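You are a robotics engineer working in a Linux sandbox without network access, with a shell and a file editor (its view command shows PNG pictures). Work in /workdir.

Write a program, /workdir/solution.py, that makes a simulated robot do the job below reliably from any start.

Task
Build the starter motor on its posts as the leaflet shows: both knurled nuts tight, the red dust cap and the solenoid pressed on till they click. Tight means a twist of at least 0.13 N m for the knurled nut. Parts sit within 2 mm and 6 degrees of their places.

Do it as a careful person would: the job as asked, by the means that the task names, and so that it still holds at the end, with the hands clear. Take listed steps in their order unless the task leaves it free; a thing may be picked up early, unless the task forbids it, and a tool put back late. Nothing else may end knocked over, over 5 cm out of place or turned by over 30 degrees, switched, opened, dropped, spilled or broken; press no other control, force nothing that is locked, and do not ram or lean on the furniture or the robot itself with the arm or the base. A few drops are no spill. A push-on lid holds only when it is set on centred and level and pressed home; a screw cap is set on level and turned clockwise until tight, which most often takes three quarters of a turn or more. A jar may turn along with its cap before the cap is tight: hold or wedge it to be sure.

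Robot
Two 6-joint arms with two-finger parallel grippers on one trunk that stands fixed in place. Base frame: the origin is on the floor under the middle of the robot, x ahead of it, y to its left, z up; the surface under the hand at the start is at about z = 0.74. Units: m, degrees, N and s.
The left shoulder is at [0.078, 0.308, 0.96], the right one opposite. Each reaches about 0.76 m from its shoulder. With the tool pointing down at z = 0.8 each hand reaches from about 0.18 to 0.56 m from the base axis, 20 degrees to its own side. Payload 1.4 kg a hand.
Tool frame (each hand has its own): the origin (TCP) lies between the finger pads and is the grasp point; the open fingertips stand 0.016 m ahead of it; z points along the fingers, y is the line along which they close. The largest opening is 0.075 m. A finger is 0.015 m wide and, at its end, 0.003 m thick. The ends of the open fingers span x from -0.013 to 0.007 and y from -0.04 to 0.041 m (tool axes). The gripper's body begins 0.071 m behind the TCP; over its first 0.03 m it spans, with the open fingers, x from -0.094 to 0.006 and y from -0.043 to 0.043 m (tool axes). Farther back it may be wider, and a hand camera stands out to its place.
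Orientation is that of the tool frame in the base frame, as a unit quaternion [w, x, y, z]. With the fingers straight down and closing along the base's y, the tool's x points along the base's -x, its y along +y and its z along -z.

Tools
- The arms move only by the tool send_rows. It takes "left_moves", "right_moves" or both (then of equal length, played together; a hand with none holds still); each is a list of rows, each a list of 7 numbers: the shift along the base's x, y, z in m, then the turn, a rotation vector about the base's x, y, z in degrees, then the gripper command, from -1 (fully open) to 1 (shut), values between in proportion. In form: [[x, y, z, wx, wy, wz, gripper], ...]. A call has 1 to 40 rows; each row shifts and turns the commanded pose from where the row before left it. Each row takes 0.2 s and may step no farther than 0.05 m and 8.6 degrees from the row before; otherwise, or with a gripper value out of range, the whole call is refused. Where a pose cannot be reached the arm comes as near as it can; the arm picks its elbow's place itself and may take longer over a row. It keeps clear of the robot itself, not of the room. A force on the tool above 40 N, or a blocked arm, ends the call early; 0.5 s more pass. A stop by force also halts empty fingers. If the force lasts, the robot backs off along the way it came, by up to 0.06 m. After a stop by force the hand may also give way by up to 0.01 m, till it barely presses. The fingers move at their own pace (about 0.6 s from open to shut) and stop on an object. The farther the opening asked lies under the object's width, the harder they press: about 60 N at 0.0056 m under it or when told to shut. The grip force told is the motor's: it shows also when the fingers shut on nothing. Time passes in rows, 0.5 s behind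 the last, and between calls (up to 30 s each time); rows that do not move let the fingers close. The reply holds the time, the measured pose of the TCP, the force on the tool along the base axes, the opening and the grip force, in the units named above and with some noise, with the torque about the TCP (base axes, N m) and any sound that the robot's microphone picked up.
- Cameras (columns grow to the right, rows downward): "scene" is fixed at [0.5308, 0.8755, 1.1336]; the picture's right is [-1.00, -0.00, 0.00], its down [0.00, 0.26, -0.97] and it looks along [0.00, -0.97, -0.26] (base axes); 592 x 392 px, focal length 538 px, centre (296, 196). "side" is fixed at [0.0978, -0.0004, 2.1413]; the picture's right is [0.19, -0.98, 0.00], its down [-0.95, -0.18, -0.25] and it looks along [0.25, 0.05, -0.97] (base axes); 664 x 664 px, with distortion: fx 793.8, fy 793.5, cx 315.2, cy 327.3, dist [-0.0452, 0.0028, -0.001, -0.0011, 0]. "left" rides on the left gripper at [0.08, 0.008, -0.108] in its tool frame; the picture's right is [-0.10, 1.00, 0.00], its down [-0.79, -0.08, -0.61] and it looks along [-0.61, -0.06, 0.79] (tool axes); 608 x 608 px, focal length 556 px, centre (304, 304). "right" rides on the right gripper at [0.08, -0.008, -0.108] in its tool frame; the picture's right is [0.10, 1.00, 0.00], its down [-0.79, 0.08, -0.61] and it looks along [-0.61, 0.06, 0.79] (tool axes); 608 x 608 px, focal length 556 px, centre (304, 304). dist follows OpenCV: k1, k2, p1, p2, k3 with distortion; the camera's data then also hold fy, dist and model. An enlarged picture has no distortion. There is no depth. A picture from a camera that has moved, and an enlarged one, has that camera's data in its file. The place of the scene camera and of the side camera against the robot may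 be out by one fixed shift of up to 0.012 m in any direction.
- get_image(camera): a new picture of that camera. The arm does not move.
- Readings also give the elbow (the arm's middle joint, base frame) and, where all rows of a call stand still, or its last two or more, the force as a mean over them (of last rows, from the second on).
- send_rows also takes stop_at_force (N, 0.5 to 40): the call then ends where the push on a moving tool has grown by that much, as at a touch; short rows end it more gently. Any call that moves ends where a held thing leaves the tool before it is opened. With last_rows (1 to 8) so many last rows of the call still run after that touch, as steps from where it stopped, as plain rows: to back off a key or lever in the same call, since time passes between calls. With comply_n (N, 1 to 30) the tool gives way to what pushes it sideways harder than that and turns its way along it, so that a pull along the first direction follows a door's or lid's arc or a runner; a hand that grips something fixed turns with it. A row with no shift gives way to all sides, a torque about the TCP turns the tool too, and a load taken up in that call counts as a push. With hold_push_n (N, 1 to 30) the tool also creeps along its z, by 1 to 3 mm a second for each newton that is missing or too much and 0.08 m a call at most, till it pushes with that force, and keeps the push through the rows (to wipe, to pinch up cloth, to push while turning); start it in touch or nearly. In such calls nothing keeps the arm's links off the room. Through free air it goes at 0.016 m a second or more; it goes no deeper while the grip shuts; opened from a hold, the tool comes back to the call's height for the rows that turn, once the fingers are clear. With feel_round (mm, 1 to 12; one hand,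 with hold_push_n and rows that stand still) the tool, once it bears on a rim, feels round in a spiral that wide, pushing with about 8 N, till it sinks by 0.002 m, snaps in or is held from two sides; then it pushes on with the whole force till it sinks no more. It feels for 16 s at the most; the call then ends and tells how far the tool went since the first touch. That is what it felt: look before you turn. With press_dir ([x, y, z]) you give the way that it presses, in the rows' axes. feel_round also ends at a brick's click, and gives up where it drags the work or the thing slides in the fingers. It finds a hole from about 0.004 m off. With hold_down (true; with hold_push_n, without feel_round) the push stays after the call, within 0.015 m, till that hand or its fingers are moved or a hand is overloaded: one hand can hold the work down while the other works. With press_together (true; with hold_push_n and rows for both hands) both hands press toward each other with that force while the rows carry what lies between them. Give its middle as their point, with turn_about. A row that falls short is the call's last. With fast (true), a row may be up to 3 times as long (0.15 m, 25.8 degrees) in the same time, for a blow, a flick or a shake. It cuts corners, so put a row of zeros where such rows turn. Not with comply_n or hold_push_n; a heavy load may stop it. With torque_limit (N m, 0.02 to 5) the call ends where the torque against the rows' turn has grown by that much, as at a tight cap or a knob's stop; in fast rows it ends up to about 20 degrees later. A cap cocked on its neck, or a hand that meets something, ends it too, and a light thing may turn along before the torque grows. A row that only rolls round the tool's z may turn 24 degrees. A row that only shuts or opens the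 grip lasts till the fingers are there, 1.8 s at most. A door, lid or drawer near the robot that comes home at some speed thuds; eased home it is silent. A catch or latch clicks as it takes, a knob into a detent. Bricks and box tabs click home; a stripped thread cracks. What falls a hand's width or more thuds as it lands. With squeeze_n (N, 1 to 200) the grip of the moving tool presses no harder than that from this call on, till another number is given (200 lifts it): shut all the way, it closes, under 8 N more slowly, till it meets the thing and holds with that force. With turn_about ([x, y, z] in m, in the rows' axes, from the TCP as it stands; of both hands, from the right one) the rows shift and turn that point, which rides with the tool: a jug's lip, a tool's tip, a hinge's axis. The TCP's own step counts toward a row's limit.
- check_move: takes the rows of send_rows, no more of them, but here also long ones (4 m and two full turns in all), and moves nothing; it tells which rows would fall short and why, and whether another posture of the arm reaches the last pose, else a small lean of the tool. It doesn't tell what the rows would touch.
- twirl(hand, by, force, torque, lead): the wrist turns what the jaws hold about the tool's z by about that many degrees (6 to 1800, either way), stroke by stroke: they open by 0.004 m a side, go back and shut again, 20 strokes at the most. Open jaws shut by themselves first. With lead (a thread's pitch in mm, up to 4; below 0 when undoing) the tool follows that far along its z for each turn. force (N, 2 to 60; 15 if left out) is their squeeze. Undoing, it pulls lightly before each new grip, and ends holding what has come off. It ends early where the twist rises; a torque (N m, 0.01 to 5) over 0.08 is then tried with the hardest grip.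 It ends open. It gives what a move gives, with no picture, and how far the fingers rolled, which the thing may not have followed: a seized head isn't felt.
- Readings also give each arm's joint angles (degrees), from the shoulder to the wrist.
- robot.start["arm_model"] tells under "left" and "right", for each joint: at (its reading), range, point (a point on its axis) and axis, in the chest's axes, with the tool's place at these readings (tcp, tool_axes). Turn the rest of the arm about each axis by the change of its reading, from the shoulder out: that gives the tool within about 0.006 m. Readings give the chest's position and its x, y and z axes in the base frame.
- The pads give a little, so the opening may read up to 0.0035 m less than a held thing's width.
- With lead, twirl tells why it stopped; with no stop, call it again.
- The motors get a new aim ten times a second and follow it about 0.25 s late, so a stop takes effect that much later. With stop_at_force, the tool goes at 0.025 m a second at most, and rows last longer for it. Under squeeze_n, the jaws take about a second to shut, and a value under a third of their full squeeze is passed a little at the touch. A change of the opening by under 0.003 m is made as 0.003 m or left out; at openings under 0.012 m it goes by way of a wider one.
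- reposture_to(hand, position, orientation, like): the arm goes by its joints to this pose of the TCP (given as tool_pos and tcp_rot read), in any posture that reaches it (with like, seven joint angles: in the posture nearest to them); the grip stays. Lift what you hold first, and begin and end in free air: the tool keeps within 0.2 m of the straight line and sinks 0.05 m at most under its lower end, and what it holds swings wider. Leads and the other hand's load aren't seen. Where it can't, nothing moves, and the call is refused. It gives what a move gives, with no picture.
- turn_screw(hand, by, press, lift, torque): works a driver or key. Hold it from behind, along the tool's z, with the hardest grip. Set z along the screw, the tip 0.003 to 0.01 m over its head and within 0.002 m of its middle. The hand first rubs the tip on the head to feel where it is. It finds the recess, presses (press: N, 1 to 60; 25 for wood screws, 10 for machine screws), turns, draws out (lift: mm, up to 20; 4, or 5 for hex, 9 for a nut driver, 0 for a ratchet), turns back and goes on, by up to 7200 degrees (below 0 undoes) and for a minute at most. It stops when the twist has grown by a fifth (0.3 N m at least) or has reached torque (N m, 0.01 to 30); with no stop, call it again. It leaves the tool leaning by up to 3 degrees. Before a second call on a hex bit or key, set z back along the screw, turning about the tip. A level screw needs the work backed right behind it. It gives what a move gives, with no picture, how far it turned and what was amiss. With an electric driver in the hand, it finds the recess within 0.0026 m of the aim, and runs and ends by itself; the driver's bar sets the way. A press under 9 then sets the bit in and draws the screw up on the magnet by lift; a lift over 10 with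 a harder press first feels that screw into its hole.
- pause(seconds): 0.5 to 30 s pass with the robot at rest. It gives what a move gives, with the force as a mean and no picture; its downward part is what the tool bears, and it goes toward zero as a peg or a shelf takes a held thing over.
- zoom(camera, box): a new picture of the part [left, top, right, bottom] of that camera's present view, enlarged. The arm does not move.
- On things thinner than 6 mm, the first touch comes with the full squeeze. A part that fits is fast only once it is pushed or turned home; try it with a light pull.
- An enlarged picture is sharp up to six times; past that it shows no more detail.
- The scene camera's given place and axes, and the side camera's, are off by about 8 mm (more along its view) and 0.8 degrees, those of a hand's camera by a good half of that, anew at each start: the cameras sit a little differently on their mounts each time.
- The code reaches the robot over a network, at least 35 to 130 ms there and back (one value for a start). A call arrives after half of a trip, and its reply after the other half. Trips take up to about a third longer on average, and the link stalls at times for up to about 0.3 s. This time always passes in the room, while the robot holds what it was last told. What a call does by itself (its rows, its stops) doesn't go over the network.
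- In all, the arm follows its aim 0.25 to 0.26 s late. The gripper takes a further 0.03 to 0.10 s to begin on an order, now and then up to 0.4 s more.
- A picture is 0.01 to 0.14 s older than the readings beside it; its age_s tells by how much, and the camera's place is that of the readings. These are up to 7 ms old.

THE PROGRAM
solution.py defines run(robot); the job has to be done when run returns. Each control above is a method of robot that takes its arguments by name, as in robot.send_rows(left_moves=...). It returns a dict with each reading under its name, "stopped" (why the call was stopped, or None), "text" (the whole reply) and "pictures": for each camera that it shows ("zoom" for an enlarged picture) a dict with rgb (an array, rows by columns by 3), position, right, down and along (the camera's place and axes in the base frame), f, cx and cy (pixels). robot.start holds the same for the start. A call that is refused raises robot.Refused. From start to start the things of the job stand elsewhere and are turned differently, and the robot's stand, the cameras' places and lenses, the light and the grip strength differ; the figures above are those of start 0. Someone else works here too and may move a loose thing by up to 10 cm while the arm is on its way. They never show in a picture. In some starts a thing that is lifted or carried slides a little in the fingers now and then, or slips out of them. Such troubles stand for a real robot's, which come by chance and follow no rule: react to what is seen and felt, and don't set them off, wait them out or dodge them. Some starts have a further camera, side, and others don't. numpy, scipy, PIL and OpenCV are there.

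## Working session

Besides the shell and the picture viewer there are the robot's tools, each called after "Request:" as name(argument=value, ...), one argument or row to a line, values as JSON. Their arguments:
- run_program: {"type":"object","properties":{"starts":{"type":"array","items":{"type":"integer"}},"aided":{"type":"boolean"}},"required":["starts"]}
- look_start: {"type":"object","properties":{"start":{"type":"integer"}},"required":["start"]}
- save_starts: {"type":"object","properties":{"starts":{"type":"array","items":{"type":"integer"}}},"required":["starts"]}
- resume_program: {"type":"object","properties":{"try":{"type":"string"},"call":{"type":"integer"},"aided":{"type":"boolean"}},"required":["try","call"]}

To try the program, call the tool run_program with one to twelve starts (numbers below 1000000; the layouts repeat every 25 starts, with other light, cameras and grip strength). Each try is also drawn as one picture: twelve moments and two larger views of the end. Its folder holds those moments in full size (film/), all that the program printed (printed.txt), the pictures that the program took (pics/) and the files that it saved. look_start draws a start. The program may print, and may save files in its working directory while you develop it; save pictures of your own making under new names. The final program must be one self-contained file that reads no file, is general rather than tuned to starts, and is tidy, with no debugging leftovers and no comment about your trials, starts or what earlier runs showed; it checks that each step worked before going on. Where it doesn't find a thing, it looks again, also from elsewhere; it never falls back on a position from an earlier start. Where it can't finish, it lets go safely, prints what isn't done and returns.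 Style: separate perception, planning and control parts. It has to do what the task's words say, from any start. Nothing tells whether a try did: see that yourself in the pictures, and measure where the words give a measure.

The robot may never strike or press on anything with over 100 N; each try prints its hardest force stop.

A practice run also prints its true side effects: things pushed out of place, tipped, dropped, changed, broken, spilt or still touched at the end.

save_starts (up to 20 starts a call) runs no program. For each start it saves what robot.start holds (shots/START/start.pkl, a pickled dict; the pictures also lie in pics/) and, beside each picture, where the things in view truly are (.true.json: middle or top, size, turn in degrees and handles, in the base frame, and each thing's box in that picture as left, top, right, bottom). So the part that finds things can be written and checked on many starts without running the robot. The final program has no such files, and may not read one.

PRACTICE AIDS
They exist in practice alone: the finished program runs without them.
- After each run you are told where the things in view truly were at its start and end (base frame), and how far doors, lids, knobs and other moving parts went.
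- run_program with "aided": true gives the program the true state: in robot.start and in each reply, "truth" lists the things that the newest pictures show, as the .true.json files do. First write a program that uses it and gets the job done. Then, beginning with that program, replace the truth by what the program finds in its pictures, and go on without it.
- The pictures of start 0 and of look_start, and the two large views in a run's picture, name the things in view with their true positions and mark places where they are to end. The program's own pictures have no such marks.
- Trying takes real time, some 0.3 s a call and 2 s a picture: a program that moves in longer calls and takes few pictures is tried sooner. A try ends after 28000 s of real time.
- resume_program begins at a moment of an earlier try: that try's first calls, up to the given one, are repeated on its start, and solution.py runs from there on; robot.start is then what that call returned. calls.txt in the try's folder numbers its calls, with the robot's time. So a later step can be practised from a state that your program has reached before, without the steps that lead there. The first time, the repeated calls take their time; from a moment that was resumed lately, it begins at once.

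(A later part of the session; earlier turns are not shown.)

View /workdir/scratch/m.png

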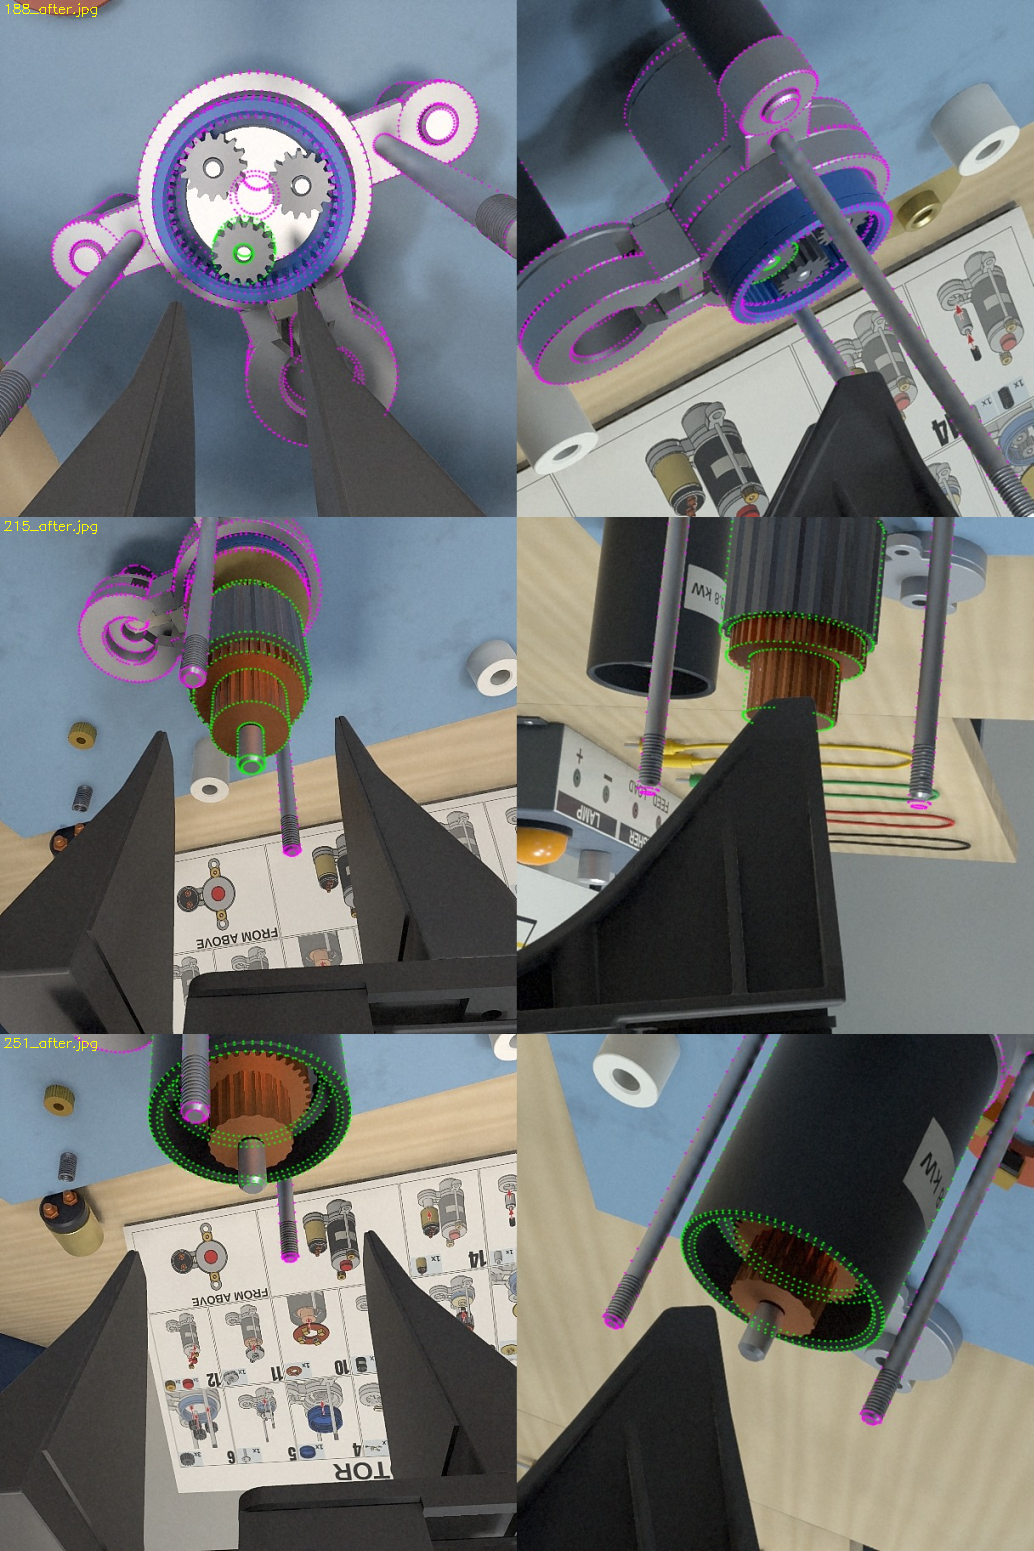

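```bash
cd /workdir; wc -l src/*.py dev/*.py; cat solution.py
```

```text
   102 src/a_geometry.py
    78 src/b_kinematics.py
   244 src/c_solids.py
   156 src/d_parts.py
   240 src/e_fitting.py
   113 src/f_calibration.py
   176 src/g_world.py
   216 src/h_grasps.py
   183 src/i_routes.py
   243 src/j_arms.py
   134 src/k_sight.py
   388 src/l_job.py
    89 dev/devjob.py
    24 dev/layouts.py
    51 dev/measure.py
    59 dev/simple.py
  2496 total
import sys
sys.path.insert(0,'/workdir/dev')
from devjob import *
def run(robot):
    drive(robot,'023_start12',4,12)
```

```bash
cd /workdir; cat src/a_geometry.py src/b_kinematics.py src/c_solids.py src/d_parts.py
```

```text
import copy
import functools
import itertools
import math

import cv2
import numpy as np
from scipy.spatial.transform import Rotation

MM = 1e-3
EX, EY, EZ = np.eye(3)


def unit(v):
    v = np.asarray(v, float)
    return v / max(np.linalg.norm(v), 1e-12)


def cross(a, b):
    return np.array([a[1] * b[2] - a[2] * b[1], a[2] * b[0] - a[0] * b[2], a[0] * b[1] - a[1] * b[0]])


def rot(vector):
    """Rotation matrix of a rotation vector in radians."""
    return cv2.Rodrigues(np.asarray(vector, float))[0]


def turn(axis, degrees):
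    return rot(unit(axis) * math.radians(degrees))


def rotvec(R):
    return Rotation.from_matrix(R).as_rotvec()


def pose(R=None, p=(0, 0, 0)):
    T = np.eye(4)
    if R is not None:
        T[:3, :3] = R
    T[:3, 3] = p
    return T


def inv(T):
    return pose(T[:3, :3].T, -T[:3, :3].T @ T[:3, 3])


def apply(T, points):
    return np.asarray(points) @ T[:3, :3].T + T[:3, 3]


def shifted(T, by):
    return pose(T[:3, :3], T[:3, 3] + by)


def turned_about(T, R, point):
    return pose(R @ T[:3, :3], point + R @ (T[:3, 3] - point))


def angle_between(a, b):
    return math.degrees(math.atan2(np.linalg.norm(cross(a, b)), np.dot(a, b)))


def aligning(a, b):
    """The smallest rotation that takes direction a to direction b."""
    axis = cross(a, b)
    if np.linalg.norm(axis) < 1e-9:
        axis = cross(a, EX if abs(unit(a)[0]) < 0.9 else EY)
    return turn(axis, angle_between(a, b))


def frame_from(z, x):
    z = unit(z)
    y = unit(cross(z, x))
    return np.column_stack([cross(y, z), y, z])


def gap(A, B):
    """Distance (m) and angle (degrees) between two poses."""
    return np.linalg.norm(A[:3, 3] - B[:3, 3]), math.degrees(np.linalg.norm(rotvec(A[:3, :3] @ B[:3, :3].T)))


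def blend(A, B, s):
    R = rot(s * rotvec(B[:3, :3] @ A[:3, :3].T)) @ A[:3, :3]
    return pose(R, A[:3, 3] + s * (B[:3, 3] - A[:3, 3]))


def heading(degrees):
    return np.array([math.cos(math.radians(degrees)), math.sin(math.radians(degrees)), 0.0])


def yaw_of(v):
    return math.degrees(math.atan2(v[1], v[0]))


def wrap(degrees, period=360.0):
    return (degrees + period / 2) % period - period / 2


def upright(T, point):
    """The pose stood straight up about one of its own points."""
    return turned_about(T, aligning(T[:3, 2], EZ), apply(T, point))
from a_geometry import *

HANDS = ("left", "right")
SIDE = {"left": 1.0, "right": -1.0}
SHOULDER = np.array([0.06, 0.3, 0.96])
SHOULDER_OUT, UPPER_ARM, FOREARM, FOREARM_BEND, WRIST_LINK = 0.02, 0.264, 0.25224, 13.76, 0.074
WRIST_IN_TOOL = np.array([-0.044, 0.0, -0.1663])
JOINT_LOW = np.array([-148.0, -88.0, 2.0, -88.0, 2.0, -118.0])
JOINT_HIGH = np.array([173.0, 118.0, 175.0, 88.0, 178.0, 118.0])


def arm_chain(hand, q):
    """Tool pose, and a point on the axis and the axis of each of the six joints."""
    side = SIDE[hand]
    out = heading(-side * q[0])
    normal = cross(EZ, out)

    def leaning(degrees):
        return out * math.sin(math.radians(degrees)) + EZ * math.cos(math.radians(degrees))

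    base = SHOULDER * [1, side, 1]
    shoulder = base + SHOULDER_OUT * out
    elbow = shoulder + UPPER_ARM * leaning(q[1])
    wrist = elbow + FOREARM * leaning(q[1] + q[2] - FOREARM_BEND)
    link = leaning(q[1] + q[2] + q[3])
    hinge = wrist + WRIST_LINK * link
    hinge_axis = side * cross(link, normal)
    R = turn(hinge_axis, q[4] - 90) @ np.column_stack([cross(normal, link), normal, link])
    roll_axis = -side * R[:, 2]
    R = turn(roll_axis, q[5]) @ R
    points = np.array([base, shoulder, elbow, wrist, hinge, hinge])
    axes = np.array([-side * EZ, normal, normal, normal, hinge_axis, roll_axis])
    return pose(R, hinge - R @ WRIST_IN_TOOL), points, axes


def solve_joints(hand, poses):
    """Joint angles for tool poses (n, 4, 4), and by how many degrees each stays inside the joints' ranges."""
    poses = np.asarray(poses).reshape(-1, 4, 4)
    side = SIDE[hand]
    x, z = poses[:, :3, 0], poses[:, :3, 2]
    hinge = poses[:, :3, 3] + poses[:, :3, :3] @ WRIST_IN_TOOL - SHOULDER * [1, side, 1]
    yaw = np.arctan2(hinge[:, 1], hinge[:, 0])
    c, s, zero = np.cos(yaw), np.sin(yaw), np.zeros(len(yaw))
    out, normal = np.stack([c, s, zero], 1), np.stack([-s, c, zero], 1)
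    pitch = np.arctan2((z * out).sum(1), z[:, 2]) % (2 * np.pi)
    swing = np.arcsin(np.clip((z * normal).sum(1), -1, 1))
    x0 = out * np.cos(pitch)[:, None] - EZ * np.sin(pitch)[:, None]
    roll = np.arctan2((np.cross(x0, x) * z).sum(1), (x0 * x).sum(1))
    r = np.hypot(hinge[:, 0], hinge[:, 1]) - SHOULDER_OUT - WRIST_LINK * np.sin(pitch)
    h = hinge[:, 2] - WRIST_LINK * np.cos(pitch)
    reach = np.hypot(r, h)
    bend = np.arccos(np.clip((reach ** 2 - UPPER_ARM ** 2 - FOREARM ** 2) / (2 * UPPER_ARM * FOREARM), -1, 1))
    lift = np.arctan2(r, h) - np.arctan2(FOREARM * np.sin(bend), UPPER_ARM + FOREARM * np.cos(bend))
    q = np.degrees(np.stack([-side * yaw, lift, bend, pitch - lift - bend, side * swing, -side * roll], 1))
    q += [0, 0, FOREARM_BEND, -FOREARM_BEND, 90, 0]
    margin = np.minimum(q - JOINT_LOW, JOINT_HIGH - q).min(1)
    return q, np.minimum(margin, (UPPER_ARM + FOREARM - reach) / MM)


def jacobian(hand, q, point):
    """Shift of a point that rides with the tool, and the tool's turn (radians), for a degree of each joint."""
    _, points, axes = arm_chain(hand, q)
    return np.vstack([np.cross(axes, point - points).T, axes.T]) * math.pi / 180


def tool_reading(reply, hand):
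    w, x, y, z = reply[hand + "_tcp_rot"]
    return pose(Rotation.from_quat([x, y, z, w]).as_matrix(), reply[hand + "_tool_pos"])


def joint_reading(reply, hand):
    """The joint angles of a reply, refined with its reading of the tool's pose."""
    q, read = np.delete(np.array(reply[hand + "_joint angles"], float), 2), tool_reading(reply, hand)
    tool = arm_chain(hand, q)[0]
    weights = np.repeat([1 / (0.1 * MM), 1 / 1e-3], 3)
    miss = np.r_[read[:3, 3] - tool[:3, 3], rotvec(read[:3, :3] @ tool[:3, :3].T)] * weights
    rates = jacobian(hand, q, tool[:3, 3]) * weights[:, None]
    return q + np.linalg.solve(rates.T @ rates + np.eye(6) / 0.04 ** 2, rates.T @ miss)
from a_geometry import *
from scipy.spatial import ConvexHull

SKIN = 0.06 * MM
PATCH_POINTS = 24


class Tube:
    """A cylinder along z, in mm. Bevels: outer bottom, outer top, inner bottom, inner top.

    notch is the (heading, half angle) of a sector that shows no edges; rough is how uneven the wall is."""

    def __init__(self, r, z0, z1, paint, bore=0.0, bevels=(), at=(0.0, 0.0), rough=0.0, notch=(0, 0), outline=True):
        self.r, self.z0, self.z1, self.bore = r * MM, z0 * MM, z1 * MM, bore * MM
        self.bevels = [b * MM for b in (tuple(bevels) + (0.0,) * 4)[:4]]
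        self.at, self.paint, self.rough, self.outline = np.array(at) * MM, paint, rough * MM, outline
        self.notch = notch

    def placed(self, T):
        """A copy at an upright pose."""
        other = copy.copy(self)
        other.at, other.z0, other.z1 = apply(T, [*self.at, 0])[:2], self.z0 + T[2, 3], self.z1 + T[2, 3]
        other.notch = self.notch[0] + yaw_of(T[:3, 0]), self.notch[1]
        return other

    def profile(self):
        low, high, low_in, high_in = self.bevels
        r, bore, z0, z1 = self.r, self.bore, self.z0, self.z1
        corners = np.array([(bore + low_in, z0), (r - low, z0), (r, z0 + low), (r, z1 - high), (r - high, z1),
                            (bore + high_in, z1), (bore, z1 - high_in), (bore, z0 + low_in)])
        return corners[np.linalg.norm(corners - np.roll(corners, 1, 0), axis=1) > 1e-9]

    def edges(self):
        corners = self.profile()
        for before, (r, z), after in zip(np.roll(corners, 1, 0), corners, np.roll(corners, -1, 0)):
            if r > 0:
                count = int(np.clip(4 * math.sqrt(r / MM), 7, 22)) * 4
                a = (np.arange(count) + 0.5) * 2 * np.pi / count
                a = a[np.abs(wrap(np.degrees(a) - self.notch[0])) >= self.notch[1]]
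                out = np.stack([np.cos(a), np.sin(a), 0 * a], 1)
                faces = [out * d[1] - EZ * d[0] for d in (unit((r, z) - before), unit(after - (r, z)))]
                rough = self.rough if r > (self.r + self.bore) / 2 else 0.0
                yield out * r + [*self.at, z], np.cross(EZ, out), *faces, rough

    def cores(self):
        low, high, low_in, high_in = self.bevels
        hole = self.bore + SKIN if self.bore else 0.0
        ends, inner = max(low, high), max(low_in, high_in)
        yield (*self.at, self.r - SKIN, hole, self.z0 + max(low, low_in) + SKIN, self.z1 - max(high, high_in) - SKIN)
        if ends or inner:
            yield (*self.at, self.r - ends - SKIN, hole + inner, self.z0 + SKIN, self.z1 - SKIN)

    def surface(self):
        corners = self.profile()
        for a, b in zip(corners, np.roll(corners, -1, 0)):
            for r, z in np.linspace(a, b, int(np.linalg.norm(b - a) / (4 * MM)) + 1, endpoint=False):
                if r > 0 and np.linalg.norm(b - a) > 1.5 * MM:
                    t = np.linspace(0, 2 * np.pi, int(r / (0.65 * MM)) + 4, endpoint=False)
                    yield np.stack([r * np.cos(t), r * np.sin(t), z + 0 * t], 1) + [*self.at, 0]


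class Block:
    """A convex solid between two matching outlines, in mm."""

    def __init__(self, bottom, top, paint, outline=True):
        self.bottom, self.top = np.array(bottom, float) * MM, np.array(top, float) * MM
        self.paint, self.outline = paint, outline
        self.planes = np.unique(ConvexHull(np.vstack([self.bottom, self.top])).equations.round(7), axis=0)

    def placed(self, T):
        return Block(apply(T, self.bottom) / MM, apply(T, self.top) / MM, self.paint, self.outline)

    def lines(self):
        yield from zip(self.bottom, np.roll(self.bottom, -1, 0))
        yield from zip(self.top, np.roll(self.top, -1, 0))
        yield from zip(self.bottom, self.top)

    def edges(self):
        for a, b in self.lines():
            length = np.linalg.norm(b - a)
            count = int(np.clip(length / (1.6 * MM), 1, 10 + length / (8 * MM)))
            points = a + np.outer((np.arange(count) + 0.5) / count, b - a)
            faces = self.planes[np.argsort(-(self.planes[:, :3] @ (a + b) / 2 + self.planes[:, 3]))[:2], :3]
            yield points, *(np.tile(v, (count, 1)) for v in (unit(b - a), *faces)), 0.0

    def surface(self):
        for a, b in self.lines():
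            yield np.linspace(a, b, int(np.linalg.norm(b - a) / (5 * MM)) + 2)
        if len(self.top) == 4:
            a, b, c, d = self.top
            rows, columns = (int(np.linalg.norm(v) / (8 * MM)) + 2 for v in (d - a, b - a))
            yield np.linspace(np.linspace(a, d, rows), np.linspace(b, c, rows), columns)[1:-1, 1:-1].reshape(-1, 3)


def prism(outline, z0, z1, paint, **options):
    return Block([(x, y, z0) for x, y in outline], [(x, y, z1) for x, y in outline], paint, **options)


def box(x0, x1, y0, y1, z0, z1, paint, yaw=0.0, **options):
    corners = np.array([(x0, y0), (x1, y0), (x1, y1), (x0, y1)]) @ turn(EZ, yaw)[:2, :2].T
    return prism(corners, z0, z1, paint, **options)


class Shape:
    """A rigid body of tubes and blocks, less a slot: its edges as a camera sees them, ray hits, distances."""

    def __init__(self, solids, slot=None):
        self.solids, self.slot = solids, slot and Shape([slot])
        tubes = [s for s in solids if isinstance(s, Tube)]
        blocks = [s for s in solids if isinstance(s, Block)]
        self.walls = [s for s in tubes if s.outline]
        self.cores = np.array([c for s in tubes for c in s.cores()]).reshape(-1, 6)
        most = max([len(s.planes) for s in blocks], default=1)
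        self.planes = np.array([np.resize(s.planes, (most, 4)) for s in blocks]).reshape(-1, most, 4)
        self.paints = [s.paint for s in tubes for _ in s.cores()] + [s.paint for s in blocks]
        self.skin = np.vstack([p for s in solids for p in s.surface()])
        self.middle = (self.skin.min(0) + self.skin.max(0)) / 2
        self.radius = np.linalg.norm(self.skin - self.middle, axis=1).max() + MM
        self.girth = np.hypot(self.skin[:, 0], self.skin[:, 1]).max()
        self.ends = self.skin[:, 2].min(), self.skin[:, 2].max()
        self._edges = self._patches = None

    def patches(self):
        """The outer surface in patches of equal count, the middlemost point of each first, and their radii."""
        if self._patches is None:
            groups = [self.skin[np.abs(self.distance(self.skin)) < 0.5 * MM]]
            while len(groups[0]) > PATCH_POINTS:
                groups = [half for g in groups for half in np.array_split(g[np.argsort(g[:, np.ptp(g, axis=0).argmax()])], 2)]
            points = np.array([np.resize(g[np.argsort(np.linalg.norm(g - g.mean(0), axis=1))], (PATCH_POINTS, 3)) for g in groups])
            self._patches = points, np.linalg.norm(points - points[:, :1], axis=2).max(1)
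        return self._patches

    def hull_distance(self, points):
        """Distance from the cylinder about z that just holds the shape."""
        z = points[..., 2]
        across, along = np.hypot(points[..., 0], points[..., 1]) - self.girth, np.maximum(self.ends[0] - z, z - self.ends[1])
        return np.hypot(np.maximum(across, 0), np.maximum(along, 0)) + np.minimum(np.maximum(across, along), 0)

    def edges(self):
        """Rows of point, tangent, the normals of the two faces, and roughness."""
        if self._edges is None:
            rows = np.vstack([np.c_[p, t, m, n, np.full(len(p), rough)]
                              for s in self.solids if s.outline for p, t, m, n, rough in s.edges()])
            free = [self.distance(rows[:, :3] + 0.25 * MM * rows[:, a:a + 3]
                                  - 0.1 * MM * rows[:, b:b + 3]) > SKIN for a, b in ((6, 9), (9, 6))]
            beyond = [self.distance(rows[:, :3] + 0.4 * MM * rows[:, a:a + 3]
                                    - 0.2 * MM * rows[:, b:b + 3]) < 0 for a, b in ((6, 9), (9, 6))]
            flush = [self.distance(rows[:, :3] + 0.4 * MM * rows[:, a:a + 3]
                                   + 0.2 * MM * rows[:, b:b + 3]) > 0.1 * MM for a, b in ((6, 9), (9, 6))]
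            seam = (beyond[0] & flush[0]) | (beyond[1] & flush[1])
            self._edges = rows[(free[0] | free[1]) & ~seam & (self.distance(rows[:, :3]) < 0.5 * MM)]
        return self._edges

    def limbs(self, eye):
        for s in self.walls:
            offset = eye[:2] - s.at
            far = math.hypot(*offset)
            if far > s.r * 1.05:
                z0, z1 = s.z0 + s.bevels[0], s.z1 - s.bevels[1]
                count = int(np.clip((z1 - z0) / (1.5 * MM), 1, 10 + (z1 - z0) / (6 * MM)))
                rows = np.zeros((2, count, 5))
                for k, side in enumerate((-1, 1)):
                    a = math.atan2(offset[1], offset[0]) + side * math.acos(s.r / far)
                    rows[k, :, :2] = s.at + s.r * np.array([math.cos(a), math.sin(a)])
                rows[:, :, 2] = z0 + (np.arange(count) + 0.5) / count * (z1 - z0)
                rows[:, :, 3] = s.rough / 2
                yield rows.reshape(-1, 5)

    def outline(self, eye, most=600):
        """Edge points that are in view from eye: points, tangents, roughness, and whether each is a contour."""
        rows = self.edges()
        ray = eye - rows[:, :3]
        facing = [(ray * rows[:, k:k + 3]).sum(1) > 0 for k in (6, 9)]
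        keep = facing[0] | facing[1]
        limbs = np.vstack([np.zeros((0, 5)), *self.limbs(eye)])
        points = np.vstack([rows[keep, :3], limbs[:, :3]])
        tangents = np.vstack([rows[keep, 3:6], np.tile(EZ, (len(limbs), 1))])
        rough = np.r_[rows[keep, 12], limbs[:, 3]]
        contour = np.r_[(facing[0] ^ facing[1])[keep], np.ones(len(limbs), bool)]
        pick = np.arange(len(points))
        if len(pick) > 2 * most:
            pick = np.linspace(0, len(pick) - 1, 2 * most).astype(int)
        pick = pick[np.isinf(self.cast(eye, points[pick])[0])]
        return points[pick], tangents[pick], rough[pick], contour[pick]

    def cast(self, eye, points):
        """Where (0 to 1, or inf) the rays from eye to the points first enter the shape, and which solid they hit."""
        ray = points - eye
        ray = np.where(np.abs(ray) < 1e-9, 1e-9, ray)
        entries = []
        if len(self.cores):
            cx, cy, r, bore, z0, z1 = self.cores.T
            ox, oy = eye[0] - cx, eye[1] - cy
            a = (ray[:, 0] ** 2 + ray[:, 1] ** 2)[:, None]
            mid = -(ray[:, :1] * ox + ray[:, 1:2] * oy) / a
            miss = ox * ox + oy * oy - a * mid * mid
            outer, inner = (np.sqrt(np.maximum(v * v - miss, 0) / a) for v in (r, bore))
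            ta, tb = (z0 - eye[2]) / ray[:, 2:], (z1 - eye[2]) / ray[:, 2:]
            enter = np.maximum(np.maximum(np.minimum(ta, tb), mid - outer), 0)
            leave = np.minimum(np.minimum(np.maximum(ta, tb), mid + outer), 1)
            enter = np.where(np.abs(enter - mid) < inner, mid + inner, enter)
            entries.append(np.where(enter < leave, enter, np.inf))
        if len(self.planes):
            rate = np.einsum("nk,bpk->nbp", ray, self.planes[..., :3]) + 1e-15
            t = -(self.planes[..., :3] @ eye + self.planes[..., 3] + SKIN) / rate
            enter = np.maximum(np.where(rate < 0, t, 0).max(2), 0)
            leave = np.minimum(np.where(rate > 0, t, 1).min(2), 1)
            entries.append(np.where(enter < leave, enter, np.inf))
        entries = np.hstack(entries)
        if self.slot:
            rows, solids = np.nonzero(np.isfinite(entries))
            cut_away = self.slot.distance(eye + ray[rows] * entries[rows, solids, None]) < 0
            entries[rows[cut_away], solids[cut_away]] = np.inf
        return entries.min(1), entries.argmin(1)

    def distance(self, points):
        """Signed distance of the points from the surface, never too large."""
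        nearest = np.full(len(points), np.inf)
        if len(self.cores):
            cx, cy, r, bore, z0, z1 = self.cores.T
            rho = np.hypot(points[:, :1] - cx, points[:, 1:2] - cy)
            across = np.maximum(rho - r, np.where(bore > 0, bore - rho, -1))
            along = np.maximum(z0 - points[:, 2:], points[:, 2:] - z1)
            outside = np.hypot(np.maximum(across, 0), np.maximum(along, 0))
            nearest = (outside + np.minimum(np.maximum(across, along), 0)).min(1) - SKIN
        if len(self.planes):
            heights = points @ self.planes[..., :3].reshape(-1, 3).T + self.planes[..., 3].ravel()
            nearest = np.minimum(nearest, heights.reshape(len(points), *self.planes.shape[:2]).max(2).min(1))
        return np.maximum(nearest, -self.slot.distance(points)) if self.slot else nearest


def hidden(eye, points, bodies):
    """Which points lie behind any of the bodies, each a (shape, pose)."""
    mask = np.zeros(len(points), bool)
    ray = points - eye
    length = np.linalg.norm(ray, axis=1)
    for shape, T in bodies:
        middle = apply(T, shape.middle) - eye
        along = np.clip(ray @ middle / length ** 2, 0, 1)
        near = ~mask & (np.linalg.norm(ray * along[:, None] - middle, axis=1) < shape.radius)
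        if near.any():
            back = inv(T)
            mask[near] = np.isfinite(shape.cast(apply(back, eye), apply(back, points[near]))[0])
    return mask
from c_solids import *
from collections import namedtuple

BOARD_THICKNESS = 12 * MM
BOARD_HALF = np.array([0.15, 0.275])
STUD, SEAT, PIN_CIRCLE = 38.0, -58.0, 13.7
FULL_OPENING = 75 * MM
FINGER_SECTIONS = np.array([(16, 5.4, -5.45, 2.7), (5.5, 5.6, -14.9, 4.35), (-14.5, 7.4, -28.9, 6.55),
                            (-36, 7.4, -51.4, 15.6), (-51.5, 7.4, -77.4, 22), (-71, 7.4, -96, 25)])


def finger_shape(side):
    """A finger in the tool frame, its pad at y = 0. Each section gives z, front x, back x and thickness."""
    outlines = [[(front, 0, z), (front, side * thick, z), (back, side * thick, z), (back, 0, z)]
                for z, front, back, thick in FINGER_SECTIONS]
    return Shape([Block(a, b, "black") for a, b in zip(outlines, outlines[1:])])


FINGERS = {side: finger_shape(side) for side in (-1, 1)}
GRIPPER_BODY = Shape([box(-95, 7, -46, 46, -91, -67, "black"), box(-93, -73, -16, 16, -112, -91, "black"),
                      Tube(29, -195, -91, "black", at=(-44, 0))])
CAMERA_BODY = Shape([box(-20, 76, -12, 12, -131, -119, "black"),
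                     Block(*([(x, y, z) for x, z in ((89, -105), (104, -120), (85, -139), (70, -124))]
                             for y in (-22, 22)), "black")])


def gripper_bodies(tool, width):
    return [(FINGERS[side], tool @ pose(p=EY * side * width / 2)) for side in (-1, 1)] + [(GRIPPER_BODY, tool)]


def housing_shape():
    """The housing on its posts. Its frame is the bench frame: z up from the board along the motor's axis."""
    slot, seat_slot, seat = (-90, 27), (90, 45), (0, SEAT)
    solids = [Tube(32, 53, 63, "steel", 26.25, (0.4, 0.5, 0, 1.2), notch=slot),
              Tube(32, 43, 53, "steel", 19.75, (0.5, 0.4), notch=slot),
              Tube(26.25, 43, 54, "steel", 18.55, (0, 0, 0, 1.2), notch=slot),
              Tube(22.4, 7.6, 43, "steel", 18.55, (1,)), Tube(18.55, 7.6, 11, "steel", 5.5),
              Tube(23, 54, 63, "steel", 11.35, (0.4, 0.4, 0, 1.2), at=seat, notch=seat_slot),
              Tube(23, 43, 54, "steel", 5.6, (0.5, 0.4), at=seat, notch=seat_slot),
              Tube(9.9, 0, 43, "black", at=(0, -64))]
    for k in (-1, 1):
        post = (k * 53, 0)
        solids += [Tube(2.9, 54, 170, "steel", bevels=(0, 1), at=(k * STUD, 0)), Tube(9.9, 0, 43, "black", at=post),
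                   Tube(10.95, 43, 54, "steel", 5.4, (0.4, 0.4), at=post),
                   Tube(5, 43, 56, "steel", bevels=(0, 1), at=post),
                   box(k * 30, k * 46, -9.05, 9.05, 43, 54, "steel"), box(k * 6.6, k * 15.5, -41, -28, 43, 62.7, "steel")]
    return Shape(solids, slot=SLOT)


SLOT = box(-6.55, 6.55, -56, -16, 45, 63.5, "steel")
HOUSING = housing_shape()

# A place to grip: its width and extent along the part's axis (mm), where its middle lies in the tool's x and y
# (mm), and the turns about the part's axis at which it exists (None: all round).
Hold = namedtuple("Hold", "width z0 z1 at turns", defaults=((0, 0), None))


class Kind:
    """A kind of part. period is the turn after which it looks the same (0: any); flips: the same upside down."""

    def __init__(self, name, solids, holds, grams, period=0, flips=False, squeeze=40, stands=True, lying_tilt=90):
        self.name, self.shape, self.holds = name, Shape(solids), holds
        self.grams, self.period, self.flips, self.squeeze = grams, period, flips, squeeze
        self.stands, self.lying_tilt = stands, lying_tilt
        self.height = self.shape.skin[:, 2].max()


def fork_solids():
    solids = [box(-12, 31.5, -4, 4, 0, 4.3, "white"), box(-0.25, 7.3, -6.1, 6.1, 4.3, 16, "white"),
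              prism([(-11.8, 8.2), (-11.8, -8.2), (-15.7, -3.65), (-15.7, 3.65)], 0, 4.3, "white")]
    for k in (-1, 1):
        solids += [prism([(-31.5, k * 15.1), (-19.5, k * 15.1), (-22.7, k * 11.6), (-31.5, k * 11.6)], 0, 4.3, "white"),
                   prism([(-19.5, k * 15.1), (-11.8, k * 8.2), (-15.7, k * 3.65), (-22.7, k * 11.6)], 0, 4.3, "white")]
    return solids


def walls(width, z0, z1, radius):
    return [Hold(width, z0, z1, (0, k * radius)) for k in (-1, 1)]


QUARTERS, THIRDS = (0, 90, 180, 270), (0, 120, 240)
PINION = Kind("pinion drive", [Tube(13, 0, 14, "dark", 5.3, rough=1.2), Tube(18, 14, 34, "brass", 5.3, (0.4, 0.4)),
                               Tube(11, 34, 42, "dark", 5.25, (0, 0.3, 0, 1.5))],
              [Hold(22, 34, 42), Hold(36, 14, 34)], 180)
FORK = Kind("shift fork", fork_solids(),
            [Hold(7.55, 4.3, 16, (0, -3.5), (90,)), Hold(7.55, 4.3, 16, (0, 3.5), (270,)),
             Hold(12.2, 4.3, 16, (3.5, 0), (0,)), Hold(12.2, 4.3, 16, (-3.5, 0), (180,))], 5, period=360,
            lying_tilt=0)
RING = Kind("ring gear", [Tube(26, 0, 3.2, "blue", 5.3, (1.2, 0, 0, 1.5)), Tube(26, 3.2, 20, "blue", 22.2, (0, 0.4, 0, 1)),
                          Tube(22.2, 3.2, 16, "blue", 21.4, rough=0.5)], [Hold(52, 1.5, 20), *walls(3.8, 5, 20, 24.1)], 55)
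CARRIER = Kind("planet carrier", [Tube(5, 0, 56, "steel", bevels=(1,)), Tube(18.7, 56, 59, "steel", bevels=(0.3, 0.3))]
               + [Tube(2.2, 59, 67, "steel", bevels=(0, 0.6), at=heading(a)[:2] * PIN_CIRCLE) for a in THIRDS],
               [Hold(37.4, 56, 59), Hold(10, 1, 56)], 50, period=120, stands=False, lying_tilt=76)
PLANET = Kind("planet gear", [Tube(8.5, 0, 8, "dark", 2.68, rough=0.4)], [Hold(16, 0, 8)], 10, flips=True, squeeze=25)
COVER = Kind("gear cover plate", [Tube(22, 0, 3, "brass", 5.5, (1,)), Tube(26, 3, 5, "brass", 5.5, (0.3, 0.3)),
                                  Tube(10, 5, 13, "brass", 5.5, (0, 0.3, 0, 1.5))], [Hold(20, 5, 13)], 40,
             lying_tilt=0)
ARMATURE = Kind("armature", [Tube(5.3, 0, 9, "dark", rough=0.5), Tube(5, 9, 24.5, "steel"),
                             Tube(18.7, 24.5, 32, "copper", rough=0.5), Tube(21.2, 32, 64, "dark", rough=0.4),
                             Tube(18.7, 64, 71, "copper", rough=0.5), Tube(12.3, 71, 87, "copper", rough=0.3),
                             Tube(4, 87, 102, "steel", bevels=(0, 1.2))],
                [Hold(24.6, 71, 87), Hold(42.4, 32, 64), Hold(8, 87, 101)], 200, stands=False)
FRAME = Kind("field frame", [Tube(30, 0, 80, "black", 26.36, (0.4, 0.4, 1.2, 1.2)),
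                             Tube(26.36, 14, 66, "black", 22.2, (0, 0, 1.2, 1.2))],
             [Hold(60, 0, 80), *walls(3.64, 66, 80, 28.2)], 200, squeeze=60)
BRUSH_PLATE = Kind("brush plate", [Tube(26, 0, 3, "brown", 13.2, (1,)), Tube(30, 3, 5.3, "brown", 13.2, (0.3, 0.3))]
                   + [box(14.6, 23.6, -5, 5, 5.3, 14, "brass", yaw=a) for a in QUARTERS]
                   + [box(12.8, 14.6, -3.7, 3.7, 7.5, 13, "black", yaw=a) for a in QUARTERS],
                   [Hold(47.2, 5.3, 14, turns=QUARTERS), Hold(60, 3, 5.3)], 30, period=90, lying_tilt=0)
BRACKET = Kind("end bracket", [Tube(30, 0, 10, "steel", 26.5, (0.4, 0.3)), Tube(30, 10, 14, "steel", 4.26, (0.3, 0.4)),
                               Tube(10, 14, 24, "steel", 4.26, (0, 0.4))]
               + [Tube(8, 9.5, 14, "steel", 3.4, (0.3, 0.3), at=(k * STUD, 0), notch=(90 + 90 * k, 40)) for k in (-1, 1)]
               + [box(k * 28, k * 33, -6.5, 6.5, 9.5, 14, "steel") for k in (-1, 1)],
               [Hold(20, 14, 24), Hold(60, 0, 14)], 60, period=180, lying_tilt=0)
CAP = Kind("dust cap", [Tube(13, 0, 9.5, "red", 10, (0.3, 0.2)), Tube(13, 9.5, 12, "red", 0, (0.2, 1))],
           [Hold(26, 0, 11)], 5, squeeze=20)
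NUT = Kind("knurled nut", [Tube(9, 0, 12, "brass", 3.3, rough=0.3)], [Hold(18, 0, 12)], 15, flips=True, squeeze=25)
PLUNGER = Kind("solenoid plunger", [Tube(11, 0, 34, "steel", bevels=(0.5, 1.3)), Tube(4, 34, 45, "steel", bevels=(0, 1.2))],
               [Hold(22, 0, 33), Hold(8, 34, 44)], 60)
SPRING = Kind("return spring", [Tube(6.3, 0, 22, "dark", 5, rough=0.3)], [Hold(12.6, 0, 22)], 5, flips=True, squeeze=15)
SOLENOID = Kind("solenoid", [Tube(21, 0, 48, "brass", 11.3, (0.4, 0.4, 2)), Tube(20, 48, 62, "black", 0, (0, 1.8))]
                + [Tube(5, 62, 65, "copper", at=(k * 10, 0), rough=0.3) for k in (-1, 1)]
                + [Tube(3.3, 65, 73, "copper", at=(k * 10, 0)) for k in (-1, 1)], [Hold(42, 0, 48)], 150, squeeze=60)
HOLDERS = [Kind("holder", [Tube(13.7, 0, height, "white", 5.5, (0, 0.5, 0, 0.8))], [], 0, lying_tilt=0)
           for height in (41.5, 21.5)]
KINDS = (PINION, FORK, RING, CARRIER, PLANET, COVER, ARMATURE, FRAME, BRUSH_PLATE, BRACKET, CAP, NUT, PLUNGER, SPRING,
         SOLENOID)

# A tight spot on a part's way down: the height of its foot there, the height on the part that meets the spot, the
# play (all mm), and whether the spot belongs to the step's base rather than to the housing.
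Gate = namedtuple("Gate", "height lead play on_base", defaults=(False,))
# A step of the leaflet. seat: x, y, z (mm) and turn of the part in the bench frame. slide: how far above its seat
# the part is guided well enough to be let go. base: an earlier part, with play of its own, that this one goes onto.
# tilts: how the tool may lean against the part's axis.
ANY_TILT = -180, 180
Step = namedtuple("Step", "kind seat gates slide base tilts", defaults=(None, ANY_TILT))
STEPS = [Step(PINION, (0, 0, 11, 0), [Gate(40, 14, 1.7)], 22),
         Step(FORK, (0, -27.3, 46, -90), [Gate(58.7, 4, 0.9)], 8),
         Step(RING, (0, 0, 54, 0), [Gate(63, 0, 2.0)], 4),
         Step(CARRIER, (0, 0, 3, 0), [Gate(57.2, 0, 2.2)], 36),
         *[Step(PLANET, (*heading(a)[:2] * PIN_CIRCLE, 62, 0), [Gate(74, 0, 1.5, True), Gate(70, 0, 0.9, True)], 10, CARRIER,
                (-45, -10)) for a in THIRDS],
         Step(COVER, (0, 0, 71, 0), [Gate(74, 0, 1.8)], 0),
         Step(ARMATURE, (0, 0, 62, 0), [Gate(84, 0, 1.6)], 0),
         Step(FRAME, (0, 0, 63, 0), [Gate(170, 0, 4), Gate(112, 14, 2.2, True), Gate(76, 0, 1.5)], 4, ARMATURE),
         Step(BRUSH_PLATE, (0, 0, 140, 45), [Gate(170, 0, 4), Gate(149, 0, 1.0, True)], 0, ARMATURE),
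         Step(BRACKET, (0, 0, 145, 0), [Gate(160.5, 9.5, 1.3)], 4),
         Step(CAP, (0, 0, 159, 0), [Gate(169, 0, 1.0)], 0),
         *[Step(NUT, (k * STUD, 0, 159, 0), [Gate(170, 0, 1.2)], 0) for k in (1, -1)],
         Step(PLUNGER, (0, SEAT, 54, 0), [Gate(63, 0, 1.7)], 3),
         Step(SPRING, (0, SEAT, 88, 0), [Gate(99, 0, 1.9, True)], 4, PLUNGER),
         Step(SOLENOID, (0, SEAT, 63, 0), [Gate(110, 0, 4, True), Gate(88, 0, 2.5, True)], 0, PLUNGER)]


def seat_pose(step):
    return pose(turn(EZ, step.seat[3]), np.array(step.seat[:3]) * MM)
```

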